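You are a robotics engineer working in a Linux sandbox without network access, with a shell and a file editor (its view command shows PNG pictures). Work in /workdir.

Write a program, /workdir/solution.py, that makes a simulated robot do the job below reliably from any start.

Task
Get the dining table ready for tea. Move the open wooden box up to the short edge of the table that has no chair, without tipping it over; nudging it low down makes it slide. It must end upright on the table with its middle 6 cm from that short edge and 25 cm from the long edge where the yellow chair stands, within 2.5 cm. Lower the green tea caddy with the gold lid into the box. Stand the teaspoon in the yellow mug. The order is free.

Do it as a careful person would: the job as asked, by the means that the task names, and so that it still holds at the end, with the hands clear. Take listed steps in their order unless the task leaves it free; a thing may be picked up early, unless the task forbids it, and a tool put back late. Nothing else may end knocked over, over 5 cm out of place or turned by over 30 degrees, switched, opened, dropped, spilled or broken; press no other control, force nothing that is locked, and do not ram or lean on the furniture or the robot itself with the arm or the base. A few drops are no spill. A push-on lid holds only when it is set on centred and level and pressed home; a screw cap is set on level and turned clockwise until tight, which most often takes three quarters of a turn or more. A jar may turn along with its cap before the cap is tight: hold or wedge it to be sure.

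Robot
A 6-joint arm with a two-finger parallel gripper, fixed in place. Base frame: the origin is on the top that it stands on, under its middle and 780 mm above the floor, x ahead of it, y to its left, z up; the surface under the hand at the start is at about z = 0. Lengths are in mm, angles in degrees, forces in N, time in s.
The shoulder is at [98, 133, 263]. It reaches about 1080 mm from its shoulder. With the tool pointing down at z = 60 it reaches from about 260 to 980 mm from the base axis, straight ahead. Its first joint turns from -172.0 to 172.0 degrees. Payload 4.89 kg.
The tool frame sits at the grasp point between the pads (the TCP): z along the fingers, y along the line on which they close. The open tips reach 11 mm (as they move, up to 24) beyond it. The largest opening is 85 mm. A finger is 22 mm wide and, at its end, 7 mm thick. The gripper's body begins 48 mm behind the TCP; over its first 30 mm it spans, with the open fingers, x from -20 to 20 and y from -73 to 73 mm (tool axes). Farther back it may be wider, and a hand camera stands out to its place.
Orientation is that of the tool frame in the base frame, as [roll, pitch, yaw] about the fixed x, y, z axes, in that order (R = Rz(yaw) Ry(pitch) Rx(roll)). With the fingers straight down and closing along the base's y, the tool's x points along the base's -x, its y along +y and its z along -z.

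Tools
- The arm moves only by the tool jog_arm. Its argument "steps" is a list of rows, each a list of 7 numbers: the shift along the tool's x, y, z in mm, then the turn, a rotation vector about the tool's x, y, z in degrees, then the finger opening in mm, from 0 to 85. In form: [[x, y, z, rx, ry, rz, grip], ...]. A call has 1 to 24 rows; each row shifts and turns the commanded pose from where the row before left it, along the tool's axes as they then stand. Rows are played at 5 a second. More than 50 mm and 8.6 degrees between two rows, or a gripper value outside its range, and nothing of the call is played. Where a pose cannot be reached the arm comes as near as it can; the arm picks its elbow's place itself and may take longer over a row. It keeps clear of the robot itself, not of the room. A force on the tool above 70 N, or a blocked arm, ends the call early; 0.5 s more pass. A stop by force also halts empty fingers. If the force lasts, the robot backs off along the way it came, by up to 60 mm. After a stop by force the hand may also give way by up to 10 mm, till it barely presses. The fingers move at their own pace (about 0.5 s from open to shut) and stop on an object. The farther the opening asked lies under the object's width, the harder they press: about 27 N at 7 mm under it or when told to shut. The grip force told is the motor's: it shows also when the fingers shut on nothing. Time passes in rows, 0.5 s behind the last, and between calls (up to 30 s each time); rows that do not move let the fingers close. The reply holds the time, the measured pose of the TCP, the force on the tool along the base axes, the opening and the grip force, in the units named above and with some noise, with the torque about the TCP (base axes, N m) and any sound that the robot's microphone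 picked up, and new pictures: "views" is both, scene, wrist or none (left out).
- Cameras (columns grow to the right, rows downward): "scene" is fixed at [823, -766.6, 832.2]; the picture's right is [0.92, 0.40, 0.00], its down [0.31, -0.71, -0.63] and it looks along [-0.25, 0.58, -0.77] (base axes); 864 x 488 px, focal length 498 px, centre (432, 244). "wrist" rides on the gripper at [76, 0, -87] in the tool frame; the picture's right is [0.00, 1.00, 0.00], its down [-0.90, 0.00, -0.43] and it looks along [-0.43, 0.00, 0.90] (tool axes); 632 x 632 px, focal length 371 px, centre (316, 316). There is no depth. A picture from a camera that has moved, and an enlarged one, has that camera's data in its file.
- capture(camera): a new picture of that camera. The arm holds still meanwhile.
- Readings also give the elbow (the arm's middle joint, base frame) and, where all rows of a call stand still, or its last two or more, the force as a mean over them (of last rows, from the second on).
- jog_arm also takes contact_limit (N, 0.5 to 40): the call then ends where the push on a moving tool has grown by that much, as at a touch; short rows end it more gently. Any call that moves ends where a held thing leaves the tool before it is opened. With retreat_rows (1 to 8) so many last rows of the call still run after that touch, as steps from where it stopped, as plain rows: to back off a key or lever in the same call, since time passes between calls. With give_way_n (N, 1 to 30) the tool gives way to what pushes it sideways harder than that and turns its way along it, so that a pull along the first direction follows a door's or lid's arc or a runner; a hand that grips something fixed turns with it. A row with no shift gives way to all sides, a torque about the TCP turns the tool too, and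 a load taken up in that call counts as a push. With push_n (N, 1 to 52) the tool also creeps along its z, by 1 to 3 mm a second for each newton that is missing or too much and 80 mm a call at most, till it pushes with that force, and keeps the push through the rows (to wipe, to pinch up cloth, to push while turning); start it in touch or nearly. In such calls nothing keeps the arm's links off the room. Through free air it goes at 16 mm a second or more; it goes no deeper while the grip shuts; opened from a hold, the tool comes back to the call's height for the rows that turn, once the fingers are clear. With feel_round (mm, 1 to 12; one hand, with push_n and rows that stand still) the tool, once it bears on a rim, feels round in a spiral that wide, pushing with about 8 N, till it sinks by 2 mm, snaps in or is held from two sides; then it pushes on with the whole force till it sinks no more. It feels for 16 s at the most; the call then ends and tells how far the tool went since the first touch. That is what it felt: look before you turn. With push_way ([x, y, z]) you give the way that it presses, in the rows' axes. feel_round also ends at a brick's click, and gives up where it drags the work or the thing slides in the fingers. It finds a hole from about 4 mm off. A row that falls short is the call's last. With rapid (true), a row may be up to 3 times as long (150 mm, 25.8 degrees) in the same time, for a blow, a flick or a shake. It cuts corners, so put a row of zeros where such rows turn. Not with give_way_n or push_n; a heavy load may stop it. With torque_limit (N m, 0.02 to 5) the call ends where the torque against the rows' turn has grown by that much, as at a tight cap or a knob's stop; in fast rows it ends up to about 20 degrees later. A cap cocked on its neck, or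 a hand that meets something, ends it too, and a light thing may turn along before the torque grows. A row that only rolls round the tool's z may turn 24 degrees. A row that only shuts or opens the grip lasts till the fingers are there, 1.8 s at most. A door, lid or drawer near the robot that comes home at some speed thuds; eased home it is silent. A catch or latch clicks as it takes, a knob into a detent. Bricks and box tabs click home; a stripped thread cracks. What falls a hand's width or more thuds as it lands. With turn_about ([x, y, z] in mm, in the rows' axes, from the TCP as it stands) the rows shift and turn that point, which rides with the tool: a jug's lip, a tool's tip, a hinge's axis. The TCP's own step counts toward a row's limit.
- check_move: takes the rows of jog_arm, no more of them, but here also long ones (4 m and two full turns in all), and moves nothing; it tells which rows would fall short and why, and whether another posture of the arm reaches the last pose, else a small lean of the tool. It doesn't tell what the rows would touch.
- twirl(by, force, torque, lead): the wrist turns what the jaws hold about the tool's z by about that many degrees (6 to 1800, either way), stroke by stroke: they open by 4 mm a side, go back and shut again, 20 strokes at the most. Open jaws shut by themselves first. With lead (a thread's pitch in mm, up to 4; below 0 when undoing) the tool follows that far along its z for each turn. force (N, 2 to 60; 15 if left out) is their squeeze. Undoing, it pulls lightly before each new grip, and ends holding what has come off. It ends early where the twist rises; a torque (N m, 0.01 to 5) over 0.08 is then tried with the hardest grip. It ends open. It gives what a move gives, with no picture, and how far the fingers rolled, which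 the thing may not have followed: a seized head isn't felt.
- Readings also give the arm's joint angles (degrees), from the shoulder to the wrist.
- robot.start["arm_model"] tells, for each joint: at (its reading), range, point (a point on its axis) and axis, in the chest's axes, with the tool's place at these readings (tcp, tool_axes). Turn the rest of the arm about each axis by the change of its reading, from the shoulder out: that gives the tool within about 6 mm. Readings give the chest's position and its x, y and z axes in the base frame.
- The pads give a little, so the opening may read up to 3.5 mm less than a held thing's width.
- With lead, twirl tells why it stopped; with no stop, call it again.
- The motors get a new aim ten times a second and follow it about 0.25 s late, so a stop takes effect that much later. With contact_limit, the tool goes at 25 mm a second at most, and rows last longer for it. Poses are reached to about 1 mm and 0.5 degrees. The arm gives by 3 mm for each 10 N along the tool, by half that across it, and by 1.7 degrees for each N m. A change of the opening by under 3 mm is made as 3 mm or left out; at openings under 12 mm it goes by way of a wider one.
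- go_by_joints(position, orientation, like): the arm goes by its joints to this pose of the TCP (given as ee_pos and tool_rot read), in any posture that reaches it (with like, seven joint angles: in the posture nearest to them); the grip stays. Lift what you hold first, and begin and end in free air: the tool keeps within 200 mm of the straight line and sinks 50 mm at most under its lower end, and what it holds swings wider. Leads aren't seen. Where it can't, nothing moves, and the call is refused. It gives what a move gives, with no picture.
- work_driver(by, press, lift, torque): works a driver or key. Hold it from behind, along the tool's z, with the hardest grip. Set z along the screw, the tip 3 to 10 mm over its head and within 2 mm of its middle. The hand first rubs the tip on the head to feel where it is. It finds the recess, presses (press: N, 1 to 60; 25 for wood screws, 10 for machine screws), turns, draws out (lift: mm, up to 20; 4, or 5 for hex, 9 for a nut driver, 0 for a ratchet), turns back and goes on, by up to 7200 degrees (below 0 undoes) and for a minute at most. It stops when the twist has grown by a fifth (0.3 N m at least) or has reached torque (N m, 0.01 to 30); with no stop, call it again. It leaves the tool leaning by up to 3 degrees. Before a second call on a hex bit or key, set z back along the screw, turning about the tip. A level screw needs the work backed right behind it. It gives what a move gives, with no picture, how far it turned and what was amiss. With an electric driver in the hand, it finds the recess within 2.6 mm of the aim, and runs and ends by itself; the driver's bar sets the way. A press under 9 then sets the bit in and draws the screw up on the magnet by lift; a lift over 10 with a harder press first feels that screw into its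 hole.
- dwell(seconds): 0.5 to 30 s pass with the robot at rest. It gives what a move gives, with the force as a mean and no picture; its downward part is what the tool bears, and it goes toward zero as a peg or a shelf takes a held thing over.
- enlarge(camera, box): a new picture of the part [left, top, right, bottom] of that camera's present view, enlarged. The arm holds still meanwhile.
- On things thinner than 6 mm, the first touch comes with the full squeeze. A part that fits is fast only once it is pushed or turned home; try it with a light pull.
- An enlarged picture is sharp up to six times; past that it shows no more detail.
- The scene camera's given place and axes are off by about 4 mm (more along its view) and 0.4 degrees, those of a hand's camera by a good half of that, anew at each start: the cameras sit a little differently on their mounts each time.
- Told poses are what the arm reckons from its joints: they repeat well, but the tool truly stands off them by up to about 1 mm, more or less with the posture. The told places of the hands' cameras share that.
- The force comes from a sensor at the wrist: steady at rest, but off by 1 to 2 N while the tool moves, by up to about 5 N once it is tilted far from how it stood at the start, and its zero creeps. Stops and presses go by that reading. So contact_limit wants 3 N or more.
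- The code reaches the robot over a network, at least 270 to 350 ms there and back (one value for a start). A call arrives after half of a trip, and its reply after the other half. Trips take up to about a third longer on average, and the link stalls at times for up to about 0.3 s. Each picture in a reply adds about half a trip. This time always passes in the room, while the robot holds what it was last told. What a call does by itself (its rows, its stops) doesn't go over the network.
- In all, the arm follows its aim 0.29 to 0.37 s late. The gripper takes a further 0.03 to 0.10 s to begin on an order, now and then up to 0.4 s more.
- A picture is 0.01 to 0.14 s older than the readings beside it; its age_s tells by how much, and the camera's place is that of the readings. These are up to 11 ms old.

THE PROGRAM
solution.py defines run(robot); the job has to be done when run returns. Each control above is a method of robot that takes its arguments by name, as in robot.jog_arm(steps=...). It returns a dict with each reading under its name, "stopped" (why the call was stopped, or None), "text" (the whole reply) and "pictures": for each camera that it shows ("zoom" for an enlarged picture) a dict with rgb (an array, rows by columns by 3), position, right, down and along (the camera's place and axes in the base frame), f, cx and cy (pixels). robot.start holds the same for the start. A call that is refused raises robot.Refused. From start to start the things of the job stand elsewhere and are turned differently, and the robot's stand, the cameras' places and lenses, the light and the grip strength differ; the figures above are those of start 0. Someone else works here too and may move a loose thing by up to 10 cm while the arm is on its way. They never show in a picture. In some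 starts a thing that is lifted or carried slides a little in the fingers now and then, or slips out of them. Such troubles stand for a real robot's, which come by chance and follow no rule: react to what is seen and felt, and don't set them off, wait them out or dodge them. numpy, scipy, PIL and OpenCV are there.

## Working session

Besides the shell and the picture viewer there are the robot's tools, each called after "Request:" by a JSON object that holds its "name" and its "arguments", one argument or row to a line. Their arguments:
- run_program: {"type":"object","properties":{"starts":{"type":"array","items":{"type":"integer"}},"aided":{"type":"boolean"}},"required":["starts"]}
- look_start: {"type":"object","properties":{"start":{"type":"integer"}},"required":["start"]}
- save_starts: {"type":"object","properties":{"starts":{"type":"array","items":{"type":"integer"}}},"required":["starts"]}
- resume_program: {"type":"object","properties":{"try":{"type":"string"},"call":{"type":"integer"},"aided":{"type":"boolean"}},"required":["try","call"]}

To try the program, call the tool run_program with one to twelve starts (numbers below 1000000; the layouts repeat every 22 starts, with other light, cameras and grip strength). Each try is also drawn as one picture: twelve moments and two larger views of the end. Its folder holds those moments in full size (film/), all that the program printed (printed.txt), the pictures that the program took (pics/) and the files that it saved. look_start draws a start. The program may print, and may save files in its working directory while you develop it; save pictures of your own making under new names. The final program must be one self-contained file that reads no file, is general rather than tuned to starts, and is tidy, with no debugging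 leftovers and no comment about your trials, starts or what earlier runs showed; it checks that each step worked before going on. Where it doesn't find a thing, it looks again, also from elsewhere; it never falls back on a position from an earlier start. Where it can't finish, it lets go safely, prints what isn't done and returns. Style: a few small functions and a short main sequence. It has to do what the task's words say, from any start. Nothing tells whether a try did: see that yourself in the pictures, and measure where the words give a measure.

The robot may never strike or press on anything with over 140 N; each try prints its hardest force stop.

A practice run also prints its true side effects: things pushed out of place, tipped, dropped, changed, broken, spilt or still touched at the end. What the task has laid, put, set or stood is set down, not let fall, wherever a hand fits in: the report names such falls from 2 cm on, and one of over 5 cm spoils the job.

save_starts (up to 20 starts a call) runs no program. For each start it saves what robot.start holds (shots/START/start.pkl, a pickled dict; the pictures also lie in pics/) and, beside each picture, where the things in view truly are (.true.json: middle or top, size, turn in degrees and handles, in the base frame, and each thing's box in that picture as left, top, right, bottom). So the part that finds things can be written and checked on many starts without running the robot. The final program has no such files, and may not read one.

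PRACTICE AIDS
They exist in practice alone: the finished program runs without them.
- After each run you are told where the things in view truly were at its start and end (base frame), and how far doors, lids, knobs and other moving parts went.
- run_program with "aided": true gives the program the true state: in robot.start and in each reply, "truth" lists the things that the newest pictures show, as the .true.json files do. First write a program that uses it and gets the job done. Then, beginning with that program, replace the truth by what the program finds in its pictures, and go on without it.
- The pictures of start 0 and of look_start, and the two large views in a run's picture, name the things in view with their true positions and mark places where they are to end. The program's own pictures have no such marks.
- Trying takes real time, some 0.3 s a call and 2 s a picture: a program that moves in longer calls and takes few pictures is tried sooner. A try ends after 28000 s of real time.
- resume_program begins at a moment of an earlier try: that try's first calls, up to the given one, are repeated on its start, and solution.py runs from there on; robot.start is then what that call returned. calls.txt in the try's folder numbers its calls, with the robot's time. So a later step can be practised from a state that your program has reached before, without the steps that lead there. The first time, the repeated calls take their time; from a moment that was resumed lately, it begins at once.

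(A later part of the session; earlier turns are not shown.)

View /workdir/pics/w0.png

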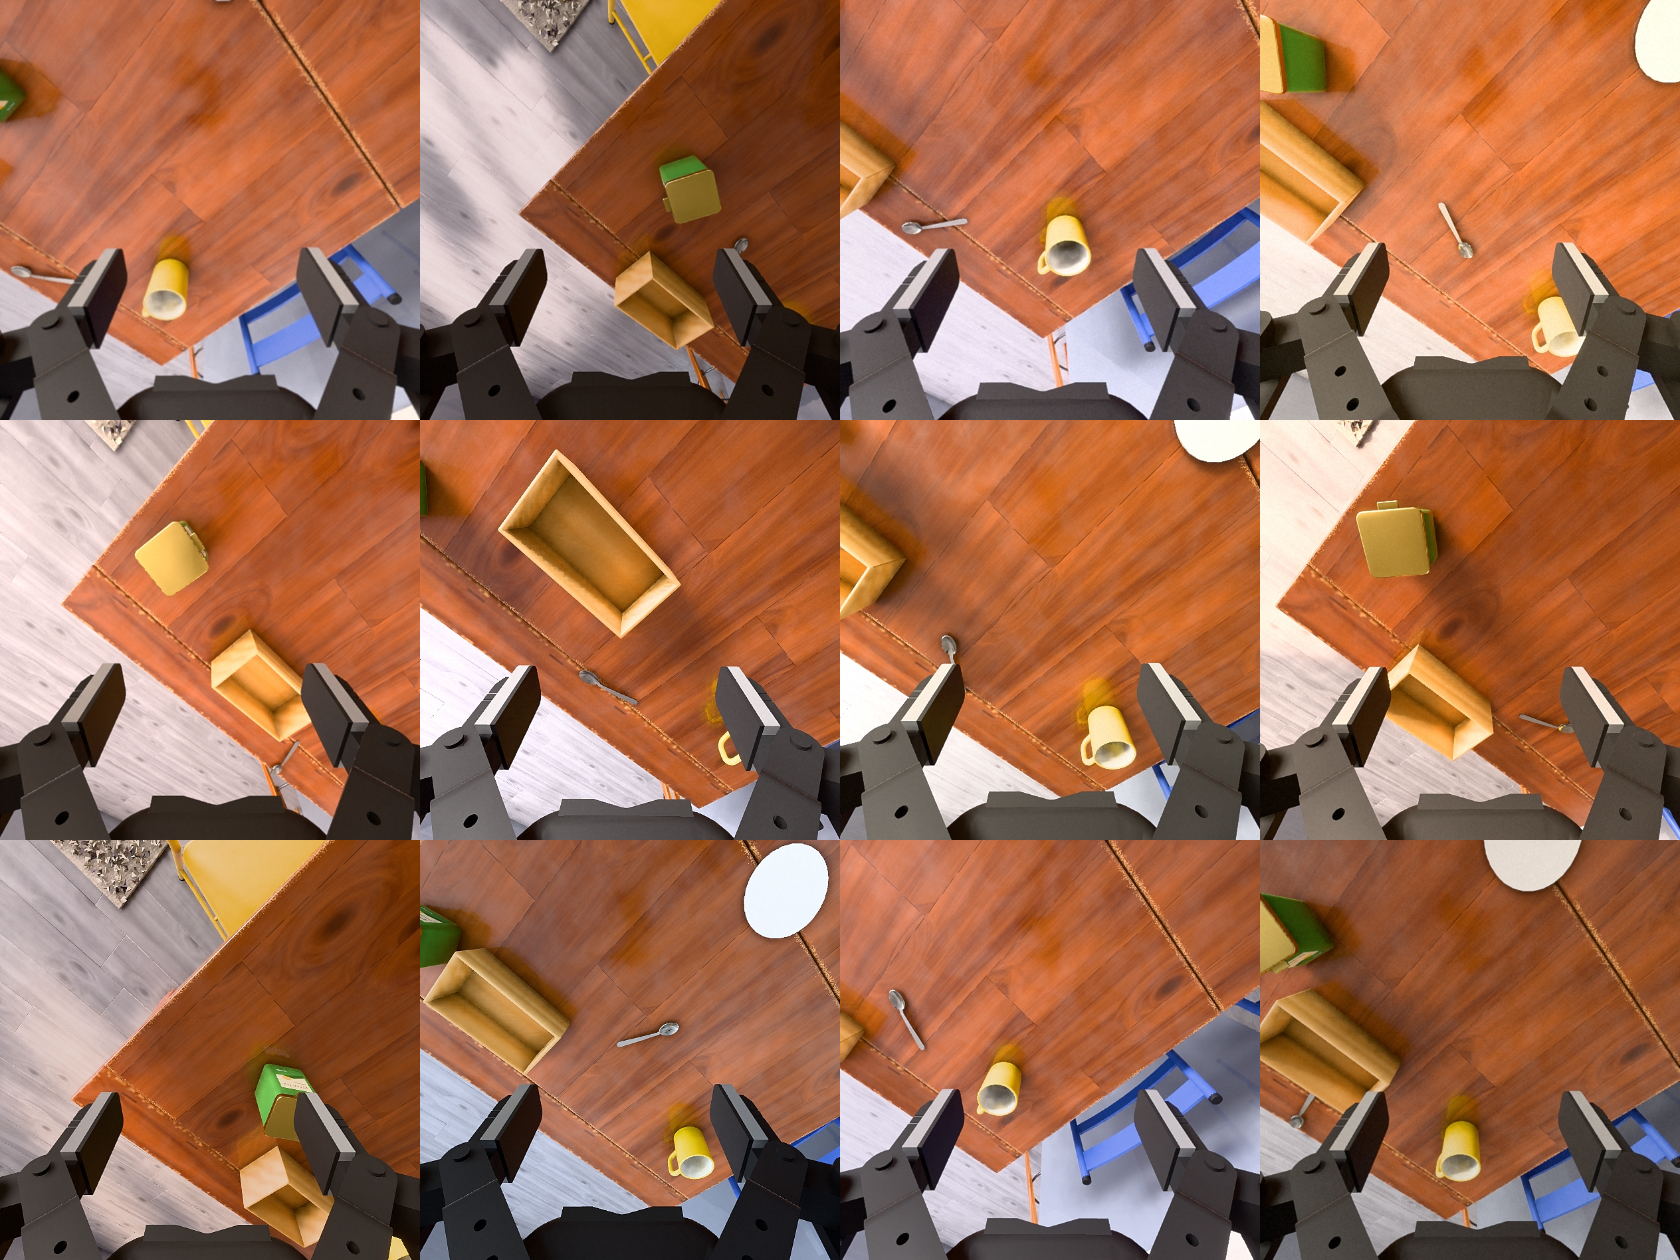

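View /workdir/pics/top.png

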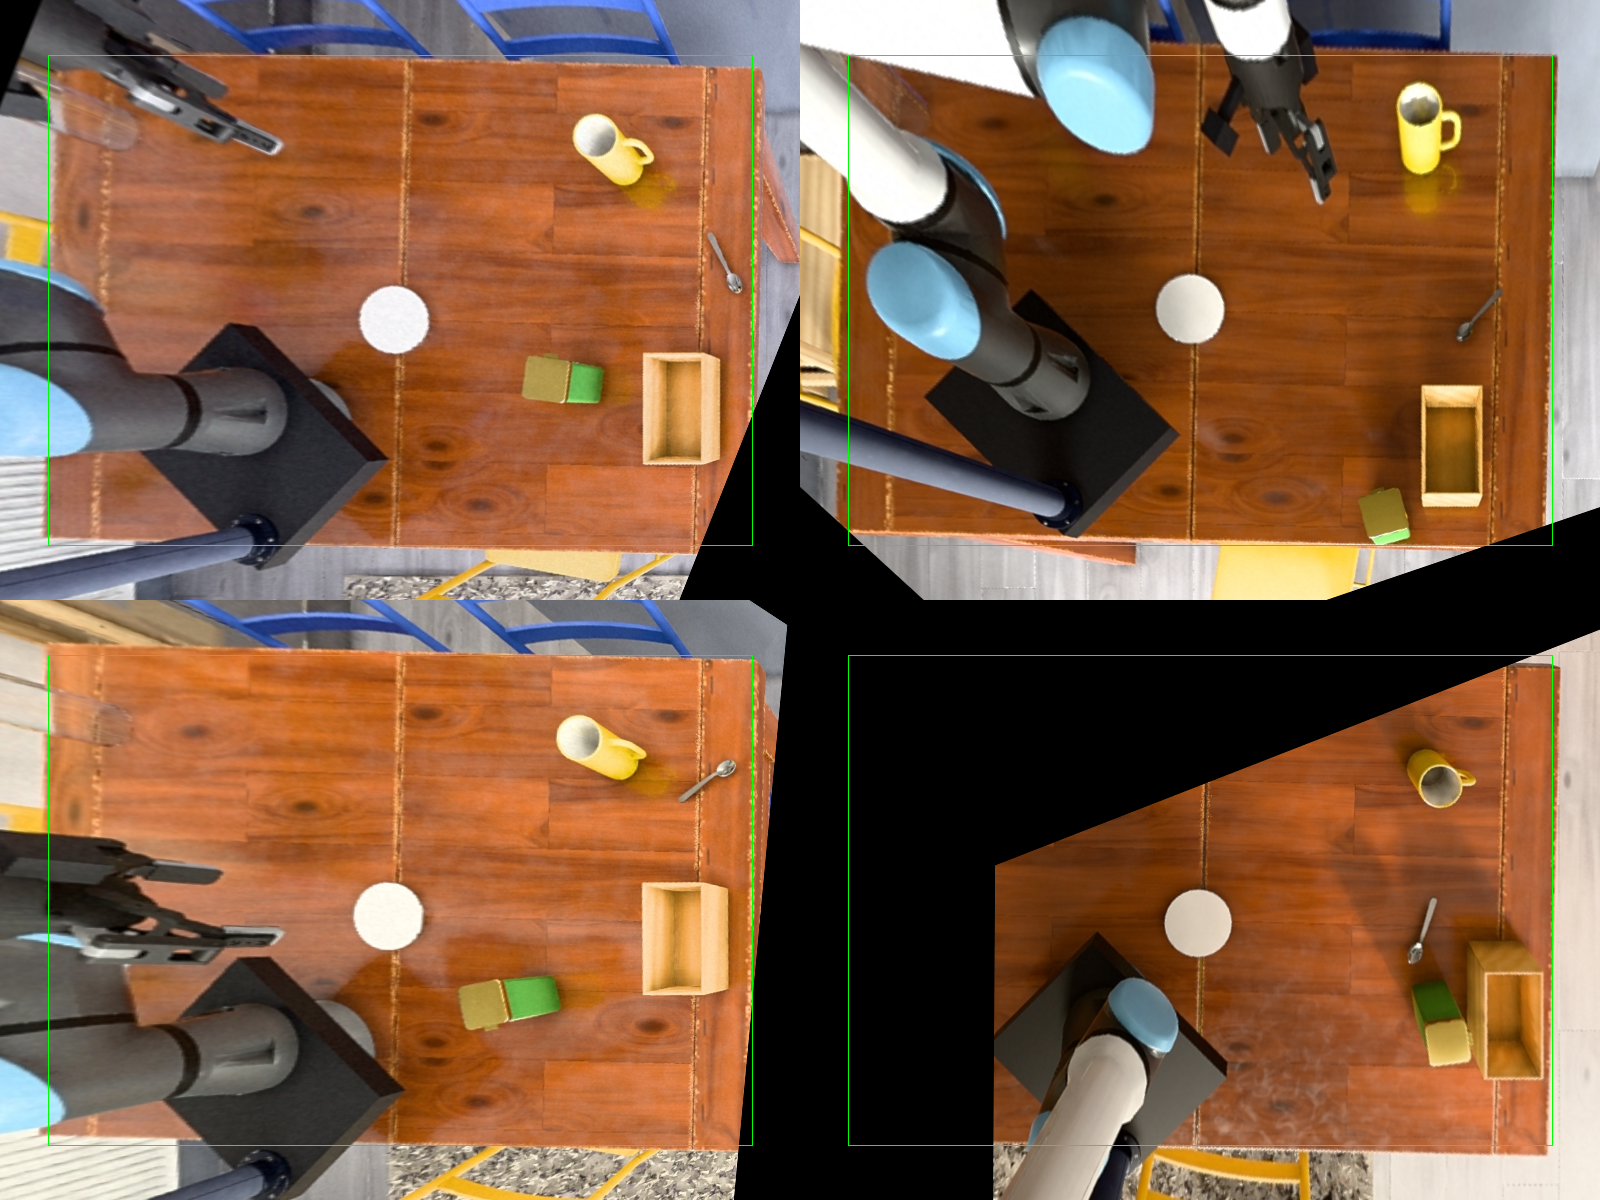

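```bash
cd /workdir; cat > t3.py <<'E'
import json,numpy as np
a=np.radians(-46.4);u=np.array([np.cos(a),np.sin(a)]);v=np.array([-u[1],u[0]])
for s in range(22):
    t={x['name']:x for x in json.load(open(f'shots/{s}/pics/000_scene.true.json'))['things']}
    m=np.array(t['yellow mug']['centre'][:2]);c=m-[519,-137]
    g=c+[286,-626]
    f=lambda n:np.round([(np.array(t[n]['centre'][:2])-g)@u,(np.array(t[n]['centre'][:2])-g)@v]).astype(int)
    r=lambda n:int(np.hypot(t[n]['centre'][0]-60,t[n]['centre'][1]))
    print(s,'goal',g,'box',f('wooden tea box'),r('wooden tea box'),'caddy',f('green tea caddy'),t['green tea caddy']['yaw']+46,'spoon',f('teaspoon'),t['teaspoon']['yaw']+46+90,r('teaspoon'),'mug',f('yellow mug'),r('yellow mug'))
E
python3 t3.py
cat > solution.py <<'E'
import numpy as np, pickle, cv2
from scipy.spatial.transform import Rotation as Ro
def run(robot):
    st={'r':robot.start}
    def pose():
        r=st['r']; return np.array(r['ee_pos']),Ro.from_euler('xyz',r['tool_rot'],degrees=True).as_matrix()
    def go(p,R,grip=85):
        p0,R0=pose(); rv=Ro.from_matrix(R0.T@R).as_rotvec(degrees=True)
        n=int(max(1,np.ceil(np.linalg.norm(p-p0)/45),np.ceil(np.linalg.norm(rv)/8)))
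        rows=[]
        for i in range(n):
            Ri=R0@Ro.from_rotvec(rv*i/n,degrees=True).as_matrix()
            rows.append([*(Ri.T@(p-p0)/n),*(rv/n),grip])
        for i in range(0,n,24): st['r']=robot.jog_arm(steps=[[float(x) for x in r] for r in rows[i:i+24]])
        print(np.round(p,1),st['r']['text'])
    def ori(az,tilt):
        return Ro.from_euler('z',az-180,degrees=True).as_matrix()@np.diag([-1.,1,-1])@Ro.from_euler('y',tilt,degrees=True).as_matrix()
    T={t['name']:t for t in robot.start['truth']}
    print(robot.start['truth'])
    def over(xy,h,az):
        R=ori(az,25.5); go(np.array([*xy,h])-R@[76,0,-87],R)
        return robot.capture(camera='wrist')
    r=over(T['green tea caddy']['centre'][:2],330,T['green tea caddy']['yaw']+90); print(r['text'])
    robot.enlarge(camera='wrist',box=[216,216,416,416])
    over(T['wooden tea box']['centre'][:2],350,135)
    over(T['teaspoon']['centre'][:2],250,252)
    r=robot.enlarge(camera='wrist',box=[196,196,436,436]); print({k:v for k,v in r['pictures']['zoom'].items() if k!='rgb'},r['pictures']['zoom']['rgb'].shape)
    over(T['yellow mug']['centre'][:2],320,180)
    sc=robot.start['pictures']['scene']
    def zoom(P,w):
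        D=P-sc['position'];x=sc['cx']+sc['f']*(D@sc['right'])/(D@sc['along']);y=sc['cy']+sc['f']*(D@sc['down'])/(D@sc['along'])
        robot.enlarge(camera='scene',box=[int(x-w),int(y-w),int(x+w),int(y+w)])
    for az,g in ((203,85),(113,85),(113,0)):
        go(np.array([650,-250,150.]),ori(az,0),g)
        zoom(np.array([650,-250,230.]),90)
    zoom(np.array(T['teaspoon']['centre']),45)
    zoom(np.array(T['green tea caddy']['centre']),45)
E
```

```text
0 goal [ 615. -587.] box [-66  25] 742 caddy [-281   72] 174.0 spoon [ -8 317] 298.0 859 mug [-193  506] 794
1 goal [ 544. -587.] box [-34  93] 725 caddy [-245  -93] 65.0 spoon [-202  140] 211.0 563 mug [-193  506] 723
2 goal [ 579. -551.] box [-28  90] 734 caddy [-186  -91] -82.0 spoon [-32 310] -37.0 787 mug [-193  506] 754
3 goal [ 579. -552.] box [-88 -81] 675 caddy [-232 -163] 36.0 spoon [-194  199] 70.0 595 mug [-193  506] 754
4 goal [ 615. -587.] box [-126  126] 692 caddy [-187 -174] -99.0 spoon [ -6 375] 22.0 884 mug [-193  506] 794
5 goal [ 615. -516.] box [-237   71] 532 caddy [-101 -179] 121.0 spoon [-62 262] 280.0 759 mug [-193  506] 788
6 goal [ 650. -622.] box [-139  -84] 723 caddy [-258 -223] 196.0 spoon [-88 193] 230.0 792 mug [-193  506] 833
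7 goal [ 615. -587.] box [-24  63] 785 caddy [-215 -171] -40.0 spoon [-135  292] 119.0 732 mug [-193  506] 794
8 goal [ 579. -552.] box [-115  209] 674 caddy [-263  -21] -56.0 spoon [-35 562] 95.0 912 mug [-193  506] 754
9 goal [ 650. -551.] box [-175   -8] 632 caddy [-184 -178] -75.0 spoon [-326  219] 156.0 549 mug [-193  506] 825
10 goal [ 615. -587.] box [-27 125] 790 caddy [-247 -191] 116.0 spoon [-167  277] 239.0 697 mug [-193  506] 794
11 goal [ 650. -551.] box [-202  191] 649 caddy [-321   38] 162.0 spoon [-21 219] 9.0 828 mug [-193  506] 825
12 goal [ 615. -516.] box [-46 157] 738 caddy [-360   36] 14.0 spoon [-38 467] 34.0 882 mug [-193  506] 788
13 goal [ 650. -551.] box [ -52 -111] 756 caddy [-188 -122] 170.0 spoon [-264  245] 313.0 615 mug [-193  506] 825
14 goal [ 650. -622.] box [-249   80] 613 caddy [ -45 -178] -42.0 spoon [-370  336] 195.0 590 mug [-193  506] 833
15 goal [ 615. -516.] box [-315  195] 502 caddy [-255 -204] -30.0 spoon [ 12 317] 87.0 849 mug [-193  506] 788
16 goal [ 579. -622.] box [-135  180] 684 caddy [-224 -222] -113.0 spoon [-316  262] 168.0 534 mug [-193  506] 763
17 goal [ 579. -552.] box [ 10 220] 797 caddy [-187 -217] -72.0 spoon [-287  181] 285.0 502 mug [-193  506] 754
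18 goal [ 650. -552.] box [-115  -23] 692 caddy [-344   47] 84.0 spoon [-129  251] -6.0 740 mug [-193  506] 825
19 goal [ 579. -622.] box [-63  64] 745 caddy [-191   45] 99.0 spoon [-210  184] 250.0 612 mug [-193  506] 763
20 goal [ 615. -587.] box [-307  157] 524 caddy [ -97 -212] -86.0 spoon [-59 349] 130.0 825 mug [-193  506] 794
21 goal [ 685. -587.] box [  9 229] 908 caddy [-235 -224] -75.0 spoon [-184  281] 237.0 747 mug [-193  506] 863
```

Request:
{"name": "run_program", "arguments": {
  "starts": [0],
  "aided": true
}}

```text
start 0: the program ran to its end; ended at 25 s after 18 calls; force stops 0; side effects: none; picture: runs/003_start0/film.png
truly, at the start (base frame, mm): wooden tea box middle [588.0, -522.0, 43.0], turned -45.0 degrees; dining table top [329.0, 39.0, 0.0], turned -47.0 degrees; green tea caddy middle [473.0, -334.0, 48.0], turned 128.0 degrees; teaspoon middle [839.0, -362.0, 6.0], turned 162.0 degrees; yellow mug middle [848.0, -98.0, 46.0], turned -45.0 degrees; green tea caddy lid middle [473.0, -334.0, 100.0], turned to -0.0 degrees (shut 0.0, open 110.0); coaster middle [298.0, 19.0, 4.0], turned -45.0 degrees
truly, at the end (base frame, mm): wooden tea box middle [588.0, -522.0, 43.0], turned -45.0 degrees; dining table top [329.0, 39.0, 0.0], turned -47.0 degrees; green tea caddy middle [473.0, -334.0, 48.0], turned 128.0 degrees; teaspoon middle [839.0, -362.0, 6.0], turned 162.0 degrees; yellow mug middle [848.0, -98.0, 46.0], turned -45.0 degrees; green tea caddy lid middle [473.0, -334.0, 100.0], turned to -0.0 degrees (shut 0.0, open 110.0)
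truly, parts that move: green tea caddy lid turns from 0 (shut) to 110 (open) degrees: -0 at the start, -0 to -0 on the way, -0 at the end
.2, 1.4, 0.3]
wrist_torque: [-0.16, 0.02, 0.04]
grip_width: 85.3
finger_force: 0.0
joint angles: [-24.8, 60.1, 0.0, 48.2, 111.4, 115.2, -97.8]
elbow: [396.9, -147.8, 475.0]
joints allow a turn about the tool's z of: [270.0, -70.0]
chest position: [0.0, -0.1, 263.1]
chest axes: [[1.0, 0.0001, 0.0], [-0.0001, 1.0, 0.0], [0.0, 0.0, 1.0]]
{'position': array([ 836.6, -359.2,  249.8]), 'right': array([-0.9513,  0.308 ,  0.0013]), 'down': array([0.308 , 0.9513, 0.0026]), 'along': array([-4.0e-04,  2.9e-03, -1.0e+00]), 'f': 977.7, 'cx': 316.0, 'cy': 316.0, 'age_s': 0.044} (632, 632, 3)
[879.1 -98.  208.8] clock: 14.3
ee_pos: [864.8, -190.7, 181.6]
tool_rot: [-179.6, -25.0, -151.2]
contact_force: [0.5, 1.2, -0.2]
wrist_torque: [-0.15, 0.09, 0.03]
grip_width: 85.3
finger_force: 0.0
joint angles: [-17.4, 76.3, 0.0, 3.8, 62.6, 108.1, -43.5]
elbow: [456.0, -117.1, 364.0]
out of reach, approached as far as the arm can: row 7 (row 7: joint 3 at its end (1 is at the shoulder); short by 25.0 mm and 7.0 degrees)
joints allow a turn about the tool's z of: [210.0, -130.0]
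chest position: [0.0, -0.1, 263.1]
chest axes: [[1.0, 0.0001, 0.0], [-0.0001, 1.0, 0.0], [0.0, 0.0, 1.0]]
[ 650. -250.  150.] clock: 17.2
ee_pos: [649.5, -250.1, 149.2]
tool_rot: [179.9, 0.1, -156.9]
contact_force: [0.3, 0.3, -0.1]
wrist_torque: [-0.03, 0.06, 0.02]
grip_width: 85.3
finger_force: 0.0
joint angles: [-35.1, 30.4, 0.0, 97.1, 127.4, 89.9, -58.2]
elbow: [240.0, -118.1, 629.9]
joints allow a turn about the tool's z of: [230.0, -110.0]
chest position: [0.0, -0.1, 263.1]
chest axes: [[1.0, 0.0, 0.0], [0.0, 1.0, 0.0], [0.0, 0.0, 1.0]]
[ 650. -250.  150.] clock: 21.0
ee_pos: [650.1, -250.9, 150.6]
tool_rot: [-179.8, -0.2, 113.0]
contact_force: [-0.2, 0.2, -0.3]
wrist_torque: [-0.03, -0.03, 0.01]
grip_width: 85.3
finger_force: 0.1
joint angles: [-35.1, 30.4, 0.0, 96.6, 126.8, 90.1, 32.0]
elbow: [240.0, -118.0, 628.9]
joints allow a turn about the tool's z of: [140.0, -200.0]
chest position: [0.0, -0.1, 263.1]
chest axes: [[1.0, 0.0, 0.0], [0.0, 1.0, 0.0], [0.0, 0.0, 1.0]]
[ 650. -250.  150.] clock: 23.3
ee_pos: [649.6, -249.8, 150.0]
tool_rot: [179.9, 0.2, 113.1]
contact_force: [0.4, 0.1, 0.0]
wrist_torque: [-0.03, 0.05, 0.01]
grip_width: 0.0
finger_force: 21.9
joint angles: [-35.1, 30.2, 0.0, 97.2, 127.7, 90.0, 31.9]
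elbow: [238.9, -117.1, 630.1]
joints allow a turn about the tool's z of: [140.0, -200.0]
chest position: [0.0, -0.1, 263.1]
chest axes: [[1.0, 0.0, 0.0], [0.0, 1.0, 0.0], [0.0, 0.0, 1.0]]
```

```bash
cd /workdir; ls runs/003_start0 runs/003_start0/pics; cat runs/003_start0/calls.txt | cut -c1-150; head -c 2500 runs/003_start0/printed.txt; cat > mont.py <<'E'
import sys,cv2,numpy as np
def mont(files,out,cols=3,w=520):
    ims=[]
    for f in files:
        im=cv2.imread(f) if isinstance(f,str) else f
        h=int(w*im.shape[0]/im.shape[1]); im=cv2.resize(im,(w,h),interpolation=cv2.INTER_AREA)
        ims.append(im)
    H=max(i.shape[0] for i in ims)
    ims=[np.pad(i,((0,H-i.shape[0]),(0,0),(0,0))) for i in ims]
    while len(ims)%cols: ims.append(ims[0]*0)
    cv2.imwrite(out,np.vstack([np.hstack(ims[i:i+cols]) for i in range(0,len(ims),cols)]))
if __name__=='__main__': mont(sys.argv[4:],sys.argv[1],int(sys.argv[2]),int(sys.argv[3]))
E
python3 mont.py pics/a.png 4 450 $(ls runs/003_start0/pics/*.png | grep -v 000_)
```

```text
runs/003_start0:
calls.txt
film
film.png
pics
printed.txt
solution.py

runs/003_start0/pics:
000_scene.json
000_scene.png
000_wrist.json
000_wrist.png
002_wrist.json
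002_wrist.png
003_zoom.json
003_zoom.png
006_wrist.json
006_wrist.png
008_wrist.json
008_wrist.png
009_zoom.json
009_zoom.png
012_wrist.json
012_wrist.png
015_zoom.json
015_zoom.png
017_zoom.json
017_zoom.png
020_zoom.json
020_zoom.png
021_zoom.json
021_zoom.png
022_zoom.json
022_zoom.png
1 2.4 s jog_arm
2 2.7 s capture
3 3.2 s enlarge
4 6.6 s jog_arm
5 6.9 s capture
6 11.0 s jog_arm
7 11.3 s capture
8 11.8 s enlarge
9 14.3 s jog_arm
10 14.6 s capture
11 17.2 s jog_arm
12 17.5 s enlarge
13 21.0 s jog_arm
14 21.4 s enlarge
15 23.3 s jog_arm
16 23.6 s enlarge
17 24.1 s enlarge
18 24.6 s enlarge
[{'name': 'wooden tea box', 'centre': [588.0, -522.0, 43.0], 'size': [110.0, 200.0, 85.0], 'yaw': -45.0, 'tilt': 0, 'foot_top_z': [0.0, 85.0]}, {'name': 'dining table', 'top': [329.0, 39.0, 0.0], 'size': [1320.0, 900.0], 'yaw': -47.0}, {'name': 'green tea caddy', 'centre': [473.0, -334.0, 48.0], 'size': [72.0, 72.0, 95.0], 'yaw': 128.0, 'tilt': 0, 'foot_top_z': [0.0, 95.0]}, {'name': 'teaspoon', 'centre': [839.0, -362.0, 6.0], 'size': [27.0, 134.0, 12.0], 'yaw': 162.0, 'tilt': 0, 'foot_top_z': [0.0, 12.0]}, {'name': 'yellow mug', 'centre': [848.0, -98.0, 46.0], 'size': [117.0, 78.0, 92.0], 'yaw': -45.0, 'tilt': 0, 'foot_top_z': [0.0, 92.0], 'handles': [[884.0, -134.0, 52.0]]}, {'name': 'green tea caddy lid', 'centre': [473.0, -334.0, 100.0], 'moves': 'turns', 'axis': [0.61, -0.79, 0.0], 'pivot': [443.0, -358.0, 96.0], 'now': -0.0, 'shut_open': [0.0, 110.0]}, {'name': 'coaster', 'centre': [298.0, 19.0, 4.0], 'size': [132.0, 132.0, 7.0], 'yaw': -45.0, 'tilt': 0, 'foot_top_z': [0.0, 7.0]}]
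[ 497.5 -314.8  218.8] clock: 2.4
ee_pos: [497.1, -315.5, 218.8]
tool_rot: [179.8, -25.5, -141.9]
contact_force: [0.4, 1.5, -0.4]
wrist_torque: [-0.19, 0.1, 0.06]
grip_width: 85.3
finger_force: 0.1
joint angles: [-39.3, 18.7, 0.0, 105.0, 117.5, 114.8, -75.9]
elbow: [169.8, -81.0, 666.0]
joints allow a turn about the tool's z of: [250.0, -100.0]
chest position: [0.0, -0.1, 263.1]
chest axes: [[1.0, -0.0001, 0.0], [0.0001, 1.0, 0.0], [0.0, 0.0, 1.0]]
taken
[ 610.  -544.   238.8] clock: 6.6
ee_pos: [611.1, -543.7, 240.2]
tool_rot: [-179.8, -25.4, 134.6]
contact_force: [0.0, 0.1, -1.2]
wrist_torque: [0.05, 0.07, 0.0]
grip_width: 85.3
finger_force: 0.1
joint angles: [-53.4, 67.3, 0.0, 11.7, 53.9, 93.6, -7.3]
elbow: [299.0, -311.0, 427.0]
joints allow a turn about the tool's z of: [180.0, -160.0]
chest position: [0.0, -0.1, 263.1]
chest axes: [[1.0, -0.0001, 0.0], [0.0001, 1.0, 0.0], [0.0, 0.0, 1.0]]
[ 848.6 -332.4  138.8] clock: 11.0
ee_pos: [846.5, -330.1, 138.7]
tool_rot: [179.8, -25.4, -107.7]
contact_force: [0.2, 1.4, 0.3]
wrist_torque: [-0.16, 0.02, 0.04]
grip_width: 85.3
finger_force: 0.0
joint angles: [-24.8, 60.1, 0.0, 48.2, 111.4, 115.2, -97.8]
elbow: [396.9, -147.8, 475.0]
joints allow a turn about the tool's z of: [270.0, -70.0]
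chest position: [0.0, -0.1, 263.1]
chest axes: [[1.0, 0.0001, 0.0], [-0.0001, 1.0, 0.0], [0.0, 0.0, 1.0]]
{'position': array([ 836.6, -359.2,  249.8]), 'right': array([-0.9513,  0.308 ,  0.0013]), 'down': array([0.308 , 0.9513, 0.0026]), 'alon
```

View /workdir/pics/a.png

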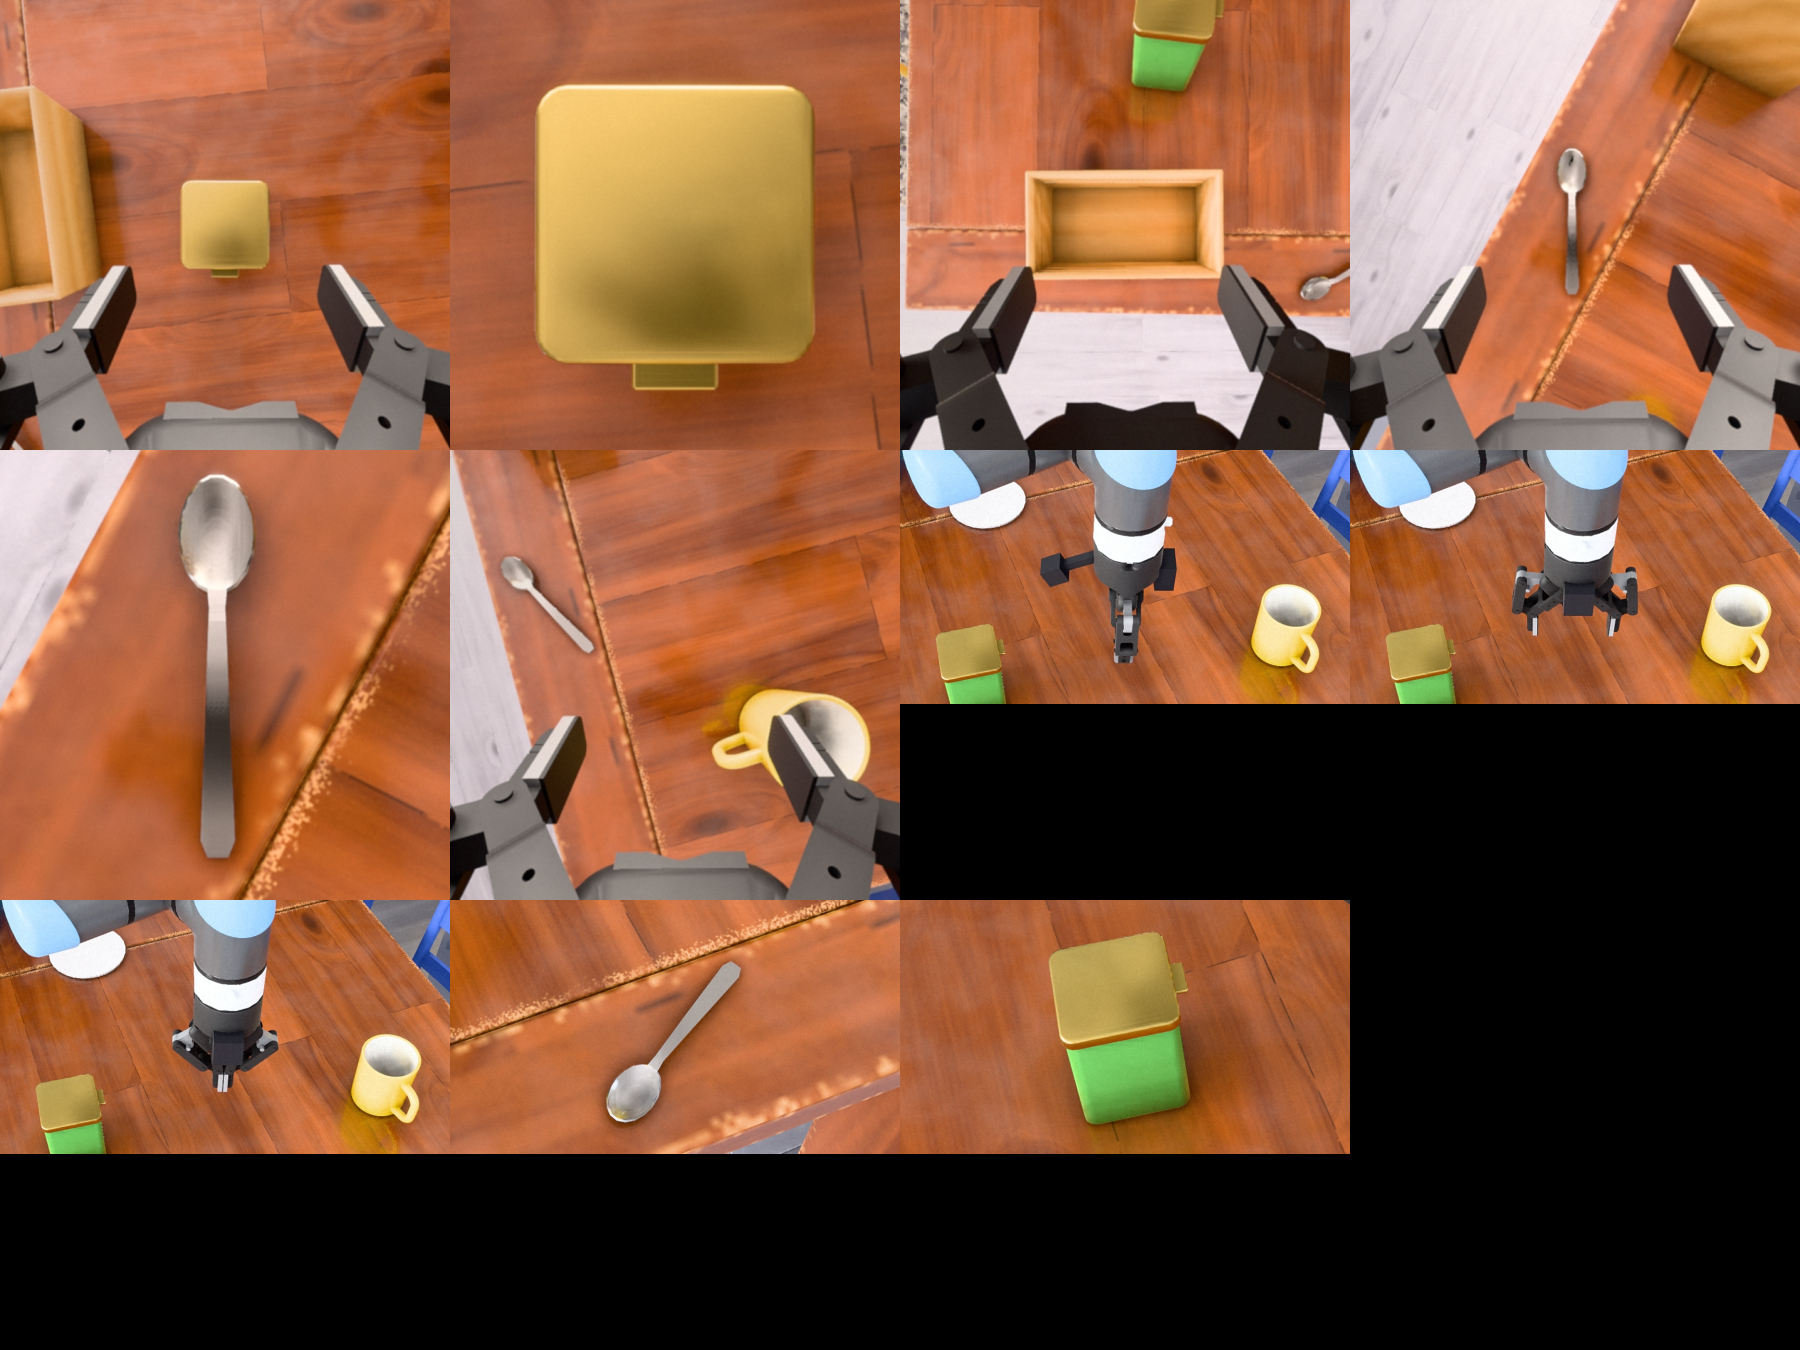

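```bash
cd /workdir; mkdir -p dev; cat > dev/exp1.py <<'E'
import numpy as np, pickle, cv2
from scipy.spatial.transform import Rotation
UP=np.array([0,0,1.])
def turn(axis,deg): return Rotation.from_euler(axis,deg,degrees=True).as_matrix()
def wrap(a): return (a+180)%360-180
def way(deg): return np.array([np.cos(np.radians(deg)),np.sin(np.radians(deg)),0])
def bearing(v): return np.degrees(np.arctan2(v[1],v[0]))
def attitude(h,tilt=0,lean=0): return turn('z',h)@np.diag([1.,-1,-1])@turn('x',lean)@turn('y',tilt)
def joints(p,R):
    W=p-242*R[:,2]-[60,0,263]
    q1=bearing(W)-np.degrees(np.arcsin(134/np.hypot(*W[:2])))
    n=way(q1+90);a=np.cross(R[:,2],n);a/=np.linalg.norm(a)
    return q1,np.degrees(np.arctan2(np.cross(-a,R[:,0])@R[:,2],-a@R[:,0])),np.linalg.norm(W-100*a-134*n)
def split(p,R):
    ax=np.cross(-UP,R[:,2]);s=np.linalg.norm(ax);sw=ax/max(s,1e-9)*np.arctan2(s,-R[2,2])
    h=bearing(Rotation.from_rotvec(-sw).apply(R[:,0]));q1,q6,_=joints(p,R);g=q1+180-q6
    return np.r_[p,sw,g+wrap(h-g)]
def join(s): return s[:3],Rotation.from_rotvec(s[3:6]).as_matrix()@attitude(s[6])
class Arm:
    def __init__(s,robot): s.robot=robot;s.r=robot.start;s.grip=85
    def pose(s): return np.array(s.r['ee_pos']),Rotation.from_euler('xyz',s.r['tool_rot'],degrees=True).as_matrix()
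    def move(s,p,R,grip=None,step=45,tag='',**kw):
        if grip is not None: s.grip=grip
        a,b=split(*s.pose()),split(p,R);d=b-a
        n=int(max(1,np.ceil(np.linalg.norm(d[:3])/step),np.ceil(np.hypot(np.degrees(np.linalg.norm(d[3:6])),d[6])/7.5)))
        P=[join(a+d*i/n) for i in range(n+1)]
        rows=[[*(A.T@(q-p0)),*Rotation.from_matrix(A.T@B).as_rotvec(degrees=True),s.grip] for (p0,A),(q,B) in zip(P,P[1:])]
        rows=np.array(rows+[[0]*6+[s.grip]]).tolist()
        for i in range(0,len(rows),24):
            s.r=s.robot.jog_arm(steps=rows[i:i+24],**kw)
            if s.r['stopped']: break
        r=s.r;print(tag,r['clock'],np.round(p,1),r['ee_pos'],'F',r['contact_force'],'g',r['grip_width'],r['finger_force'],r['stopped'],[l for l in r['text'].split('\n') if l.split(':')[0] not in r and 'joints allow' not in l], round(joints(p,R)[1]),r['joint angles'][6],round(joints(p,R)[2]),r['joint angles'][3])
    def look(s,cam='wrist'):
        s.r=s.robot.capture(camera=cam);return s.r
    def truth(s,name):
        return [t for t in s.look('scene')['truth'] if t['name']==name][0]
def run(robot):
    arm=Arm(robot);T={t['name']:t for t in robot.start['truth']}
    sc=robot.start['pictures']['scene']
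    def zoom(P,w):
        D=P-sc['position'];x=sc['cx']+sc['f']*(D@sc['right'])/(D@sc['along']);y=sc['cy']+sc['f']*(D@sc['down'])/(D@sc['along'])
        robot.enlarge(camera='scene',box=[int(max(0,x-w)),int(max(0,y-w*.56)),int(min(863,x+w)),int(min(487,y+w*.56))])
    sp=T['teaspoon'];h=sp['yaw']+90;c=np.array([*sp['centre'][:2],0.])
    # side view
    R=attitude(h-90,-25);arm.move(c+70*way(h-90)+[0,0,200],R,85);arm.move(c+20*way(h-90)+[0,0,35],R);arm.look();robot.enlarge(camera='wrist',box=[100,100,532,532])
    arm.move(c+70*way(h-90)+[0,0,200],R,85)
    th=30;R=attitude(h,th);g=c-45*way(h);corner=np.array([-11,0,23.])
    arm.move(g+150*UP-R@corner,R,32);arm.look()
    arm.move(g+20*UP-R@corner,R);arm.look()
    arm.move(g-8*UP-R@corner,R,step=2,contact_limit=4,tag='touch');print('corner',arm.pose()[0]+R@corner)
    arm.look();print(arm.r['ee_pos'],arm.r['contact_force'])
    p=arm.pose()[0];arm.move(p+1.5*UP,R);arm.move(p+1.5*UP,R,0,tag='shut');arm.look();print(arm.truth('teaspoon'))
    arm.move(p+40*UP,R,step=10);arm.look();print(arm.truth('teaspoon'));zoom(p+40*UP,100)
    arm.move(p+220*UP,R,step=30);arm.look();print(arm.truth('teaspoon'))
    m=T['yellow mug'];mc=np.array([*m['centre'][:2],0.])-19.5*way(m['yaw'])
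    h=bearing(-mc);R=attitude(h,th-70);tip=corner+112*np.array([np.cos(np.radians(th)),0,np.sin(np.radians(th))])
    aim=mc+12*way(h)
    arm.move(aim+130*UP-R@tip,R,step=30);arm.look();print(arm.truth('teaspoon'));zoom(aim+150*UP,100)
    arm.move(aim+30*UP-R@tip,R,step=10,contact_limit=4);arm.look()
    arm.move(aim-5*UP-R@tip,R,step=2,contact_limit=3,tag='bottom');arm.look();print('tip',arm.pose()[0]+R@tip,arm.truth('teaspoon'));zoom(aim+100*UP,100)
    p=arm.pose()[0];arm.move(p,R,30);arm.look();arm.move(p-60*R[:,2],R,step=15);arm.move(p-60*R[:,2]+100*UP,R,85);arm.look();print(arm.truth('teaspoon'))
    # caddy
    cd=T['green tea caddy'];c=np.array([*cd['centre'][:2],0.]);h=cd['yaw']+90
    if abs(wrap(h-bearing(-c)))>90:h+=180
    R=attitude(h);arm.move(c+250*UP,R,85);arm.move(c+135*UP,R);arm.look()
    arm.move(c+72*UP,R,step=10,contact_limit=5);arm.look();arm.move(c+72*UP,R,60,tag='shut');arm.look()
    arm.move(c+190*UP,R,step=20);arm.look();print(robot.dwell(seconds=0.6)['contact_force'],arm.truth('green tea caddy'))
    bx=T['wooden tea box'];b=np.array([*bx['centre'][:2],0.]);R=attitude(bx['yaw']+180)
    arm.move(b+190*UP,R,step=30);arm.look()
    arm.move(b+70*UP,R,step=5,contact_limit=5,tag='set');arm.look();print(arm.truth('green tea caddy'));zoom(b+100*UP,100)
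    p=arm.pose()[0];arm.move(p,R,85);arm.move(b+220*UP,R,step=20);arm.look()
    goal=np.array([*T['dining table']['top'][:2],0])+[286,-626,0]
    for ang,half,g in ((-136.4,100,55),(-46.4,55,85)):
        bx=arm.truth('wooden tea box');print(bx);b=np.array([*bx['centre'][:2],0.]);d=way(ang);dist=(goal-b)@d
        if ang<-100 and dist<0: d=-d;dist=-dist;ang+=180
        R=attitude(ang+180,-14);lead=np.array([-11,0,20. if g<80 else 11.])
        s=b-d*(half+15)+25*UP-R@lead
        arm.move(s+170*UP,R,g);arm.look();arm.move(s,R,step=15,contact_limit=5);arm.look()
        arm.move(s+d*(15+dist),R,step=5,contact_limit=15,tag='push');arm.look();zoom(s+d*(15+dist),100)
        arm.move(s+d*(dist),R,step=10);arm.move(s+d*dist+170*UP,R)
    print(goal,arm.truth('wooden tea box'))
E
cp dev/exp1.py solution.py
```

```text
(no output)
```

Request:
{"name": "run_program", "arguments": {
  "starts": [11],
  "aided": true
}}

```text
start 11: the program crashed; ended at 6 s after 4 calls; force stops 0; side effects: none; picture: runs/004_start11/film.png
truly, at the start (base frame, mm): wooden tea box middle [649.0, -273.0, 43.0], turned -45.0 degrees; dining table top [364.0, 74.0, 0.0], turned -46.0 degrees; green tea caddy middle [456.0, -292.0, 48.0], turned 116.0 degrees; teaspoon middle [794.0, -385.0, 6.0], turned -127.0 degrees; yellow mug middle [883.0, -62.0, 46.0], turned -45.0 degrees; green tea caddy lid middle [457.0, -291.0, 100.0], turned to -0.0 degrees (shut 0.0, open 110.0); coaster middle [333.0, 55.0, 4.0], turned -45.0 degrees
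truly, at the end (base frame, mm): wooden tea box middle [649.0, -273.0, 43.0], turned -45.0 degrees; dining table top [364.0, 74.0, 0.0], turned -46.0 degrees; green tea caddy middle [456.0, -292.0, 48.0], turned 116.0 degrees; teaspoon middle [794.0, -385.0, 6.0], turned -127.0 degrees; yellow mug middle [883.0, -62.0, 46.0], turned -45.0 degrees; green tea caddy lid middle [457.0, -291.0, 100.0], turned to -0.0 degrees (shut 0.0, open 110.0)
truly, parts that move: green tea caddy lid turns from 0 (shut) to 110 (open) degrees: -0 at the start, -0 to -0 on the way, -0 at the end
 3.3 [ 751.9 -440.9  200. ] [751.5, -441.2, 199.9] F [0.0, 0.6, -0.1] g 85.2 0.0 None [] -103 -103.2 727 54.3
 5.3 [ 782. -401.   35.] [782.5, -401.1, 35.5] F [0.2, 0.4, -0.5] g 85.2 0.1 None [] -99 -100.0 707 60.1
Traceback (most recent call last):
  File "solution.py", line 46, in run
    arm.move(c+70*way(h-90)+[0,0,200],R,85)
    ~~~~~~~~^^^^^^^^^^^^^^^^^^^^^^^^^^^^^^^
  File "solution.py", line 24, in move
    a,b=split(*s.pose()),split(p,R);d=b-a
               ~~~~~~^^
  File "solution.py", line 21, in pose
    def pose(s): return np.array(s.r['ee_pos']),Rotation.from_euler('xyz',s.r['tool_rot'],degrees=True).as_matrix()
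                                 ~~~^^^^^^^^^^
KeyError: 'ee_pos'
```

```bash
cd /workdir; sed -i 's/s.r=s.robot.capture(camera=cam);return s.r/return s.robot.capture(camera=cam)/' dev/exp1.py; cp dev/exp1.py solution.py
```

```text
(no output)
```

Request:
{"name": "run_program", "arguments": {
  "starts": [11],
  "aided": true
}}

```text
start 11: the program ran to its end; ended at 154 s after 83 calls; force stops 0; side effects: none; picture: runs/005_start11/film.png
truly, at the start (base frame, mm): wooden tea box middle [649.0, -273.0, 43.0], turned -45.0 degrees; dining table top [364.0, 74.0, 0.0], turned -46.0 degrees; green tea caddy middle [456.0, -292.0, 48.0], turned 116.0 degrees; teaspoon middle [794.0, -385.0, 6.0], turned -127.0 degrees; yellow mug middle [883.0, -62.0, 46.0], turned -45.0 degrees; green tea caddy lid middle [457.0, -291.0, 100.0], turned to -0.0 degrees (shut 0.0, open 110.0); coaster middle [333.0, 55.0, 4.0], turned -45.0 degrees
truly, at the end (base frame, mm): wooden tea box middle [652.0, -553.0, 43.0], turned -46.0 degrees; dining table top [364.0, 74.0, 0.0], turned -46.0 degrees; green tea caddy middle [652.0, -554.0, 54.0], turned 44.0 degrees; teaspoon middle [794.0, -385.0, 6.0], turned -127.0 degrees; yellow mug middle [883.0, -62.0, 46.0], turned -45.0 degrees; green tea caddy lid middle [653.0, -554.0, 106.0], turned to -0.0 degrees (shut 0.0, open 110.0)
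truly, parts that move: green tea caddy lid turns from 0 (shut) to 110 (open) degrees: -0 at the start, -0 to -0 on the way, -0 at the end
 -292.  190.] [454.4, -292.5, 188.8] F [0.6, 0.1, -1.6] g 75.7 36.4 None [] -78 -78.6 410 120.2
[0.5, -0.2, -1.8] {'name': 'green tea caddy', 'centre': [455.0, -292.0, 163.0], 'size': [72.0, 72.0, 95.0], 'yaw': 116.0, 'tilt': 1, 'foot_top_z': [115.0, 211.0]}
 83.5 [ 649. -273.  190.] [649.8, -273.5, 189.6] F [0.4, 0.0, -1.7] g 75.1 36.2 None [] 8 8.4 561 93.2
set 89.7 [ 649. -273.   70.] [649.8, -274.0, 79.2] F [0.5, -0.1, 1.3] g 75.1 36.1 stopped in row 24: the force on the tool changed by as much as was asked; the commanded pose now lies on the row's line, as far along as the tool got [] 8 8.4 537 97.4
{'name': 'green tea caddy', 'centre': [650.0, -274.0, 54.0], 'size': [72.0, 72.0, 95.0], 'yaw': 45.0, 'tilt': 0, 'foot_top_z': [6.0, 102.0]}
 92.5 [ 649.8 -274.    79.2] [649.8, -274.0, 79.2] F [0.9, 0.7, 0.4] g 84.8 0.0 None [] 8 7.9 540 97.4
 95.3 [ 649. -273.  220.] [648.1, -272.4, 220.3] F [0.1, -0.2, -0.9] g 84.8 0.1 None [] 8 8.5 571 91.8
{'name': 'wooden tea box', 'centre': [649.0, -273.0, 43.0], 'size': [110.0, 200.0, 85.0], 'yaw': -45.0, 'tilt': 0, 'foot_top_z': [0.0, 85.0]}
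 100.1 [ 743.5 -183.   211.7] [743.2, -182.3, 211.1] F [-0.1, -0.9, 0.6] g 54.9 0.1 None [] 116 115.3 657 73.2
 108.5 [ 743.5 -183.    41.7] [743.9, -183.2, 42.4] F [0.9, 0.2, -0.2] g 54.9 0.0 None [] 116 115.2 629 79.5
push 119.6 [ 593.8 -325.5   41.7] [593.5, -326.1, 42.5] F [2.1, 1.2, 0.3] g 54.9 0.0 None [] 98 98.4 529 99.4
 122.2 [ 604.7 -315.2   41.7] [604.1, -315.3, 41.3] F [-0.3, -0.1, 0.2] g 54.9 0.0 None [] 100 100.0 535 98.5
 124.2 [ 604.7 -315.2  211.7] [605.2, -314.7, 211.7] F [-0.1, 0.1, -0.1] g 54.9 0.0 None [] 100 99.9 566 92.2
{'name': 'wooden tea box', 'centre': [508.0, -404.0, 43.0], 'size': [110.0, 200.0, 85.0], 'yaw': -47.0, 'tilt': 0, 'foot_top_z': [0.0, 85.0]}
 128.4 [ 450.5 -343.7  203. ] [450.2, -344.1, 203.6] F [0.2, 0.9, 0.4] g 84.8 0.0 None [] -11 -10.9 377 125.3
 136.9 [ 450.5 -343.7   33. ] [449.9, -344.2, 32.3] F [1.0, 1.0, 1.0] g 84.8 0.1 None [] -11 -10.9 345 130.2
push 148.6 [ 602.3 -503.    33. ] [603.7, -504.7, 32.4] F [0.0, 2.7, -0.5] g 85.2 0.0 None [] -7 -7.2 571 90.9
 151.2 [ 592.  -492.2   33. ] [592.6, -492.4, 32.9] F [0.3, 1.3, -0.3] g 84.8 0.0 None [] -7 -7.7 556 94.1
 153.2 [ 592.  -492.2  203. ] [591.0, -492.3, 202.9] F [1.1, 1.0, -0.1] g 84.8 0.0 None [] -7 -7.3 576 90.7
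[ 650. -552.    0.] {'name': 'wooden tea box', 'centre': [652.0, -553.0, 43.0], 'size': [110.0, 200.0, 85.0], 'yaw': -46.0, 'tilt': 0, 'foot_top_z': [0.0, 85.0]}
```

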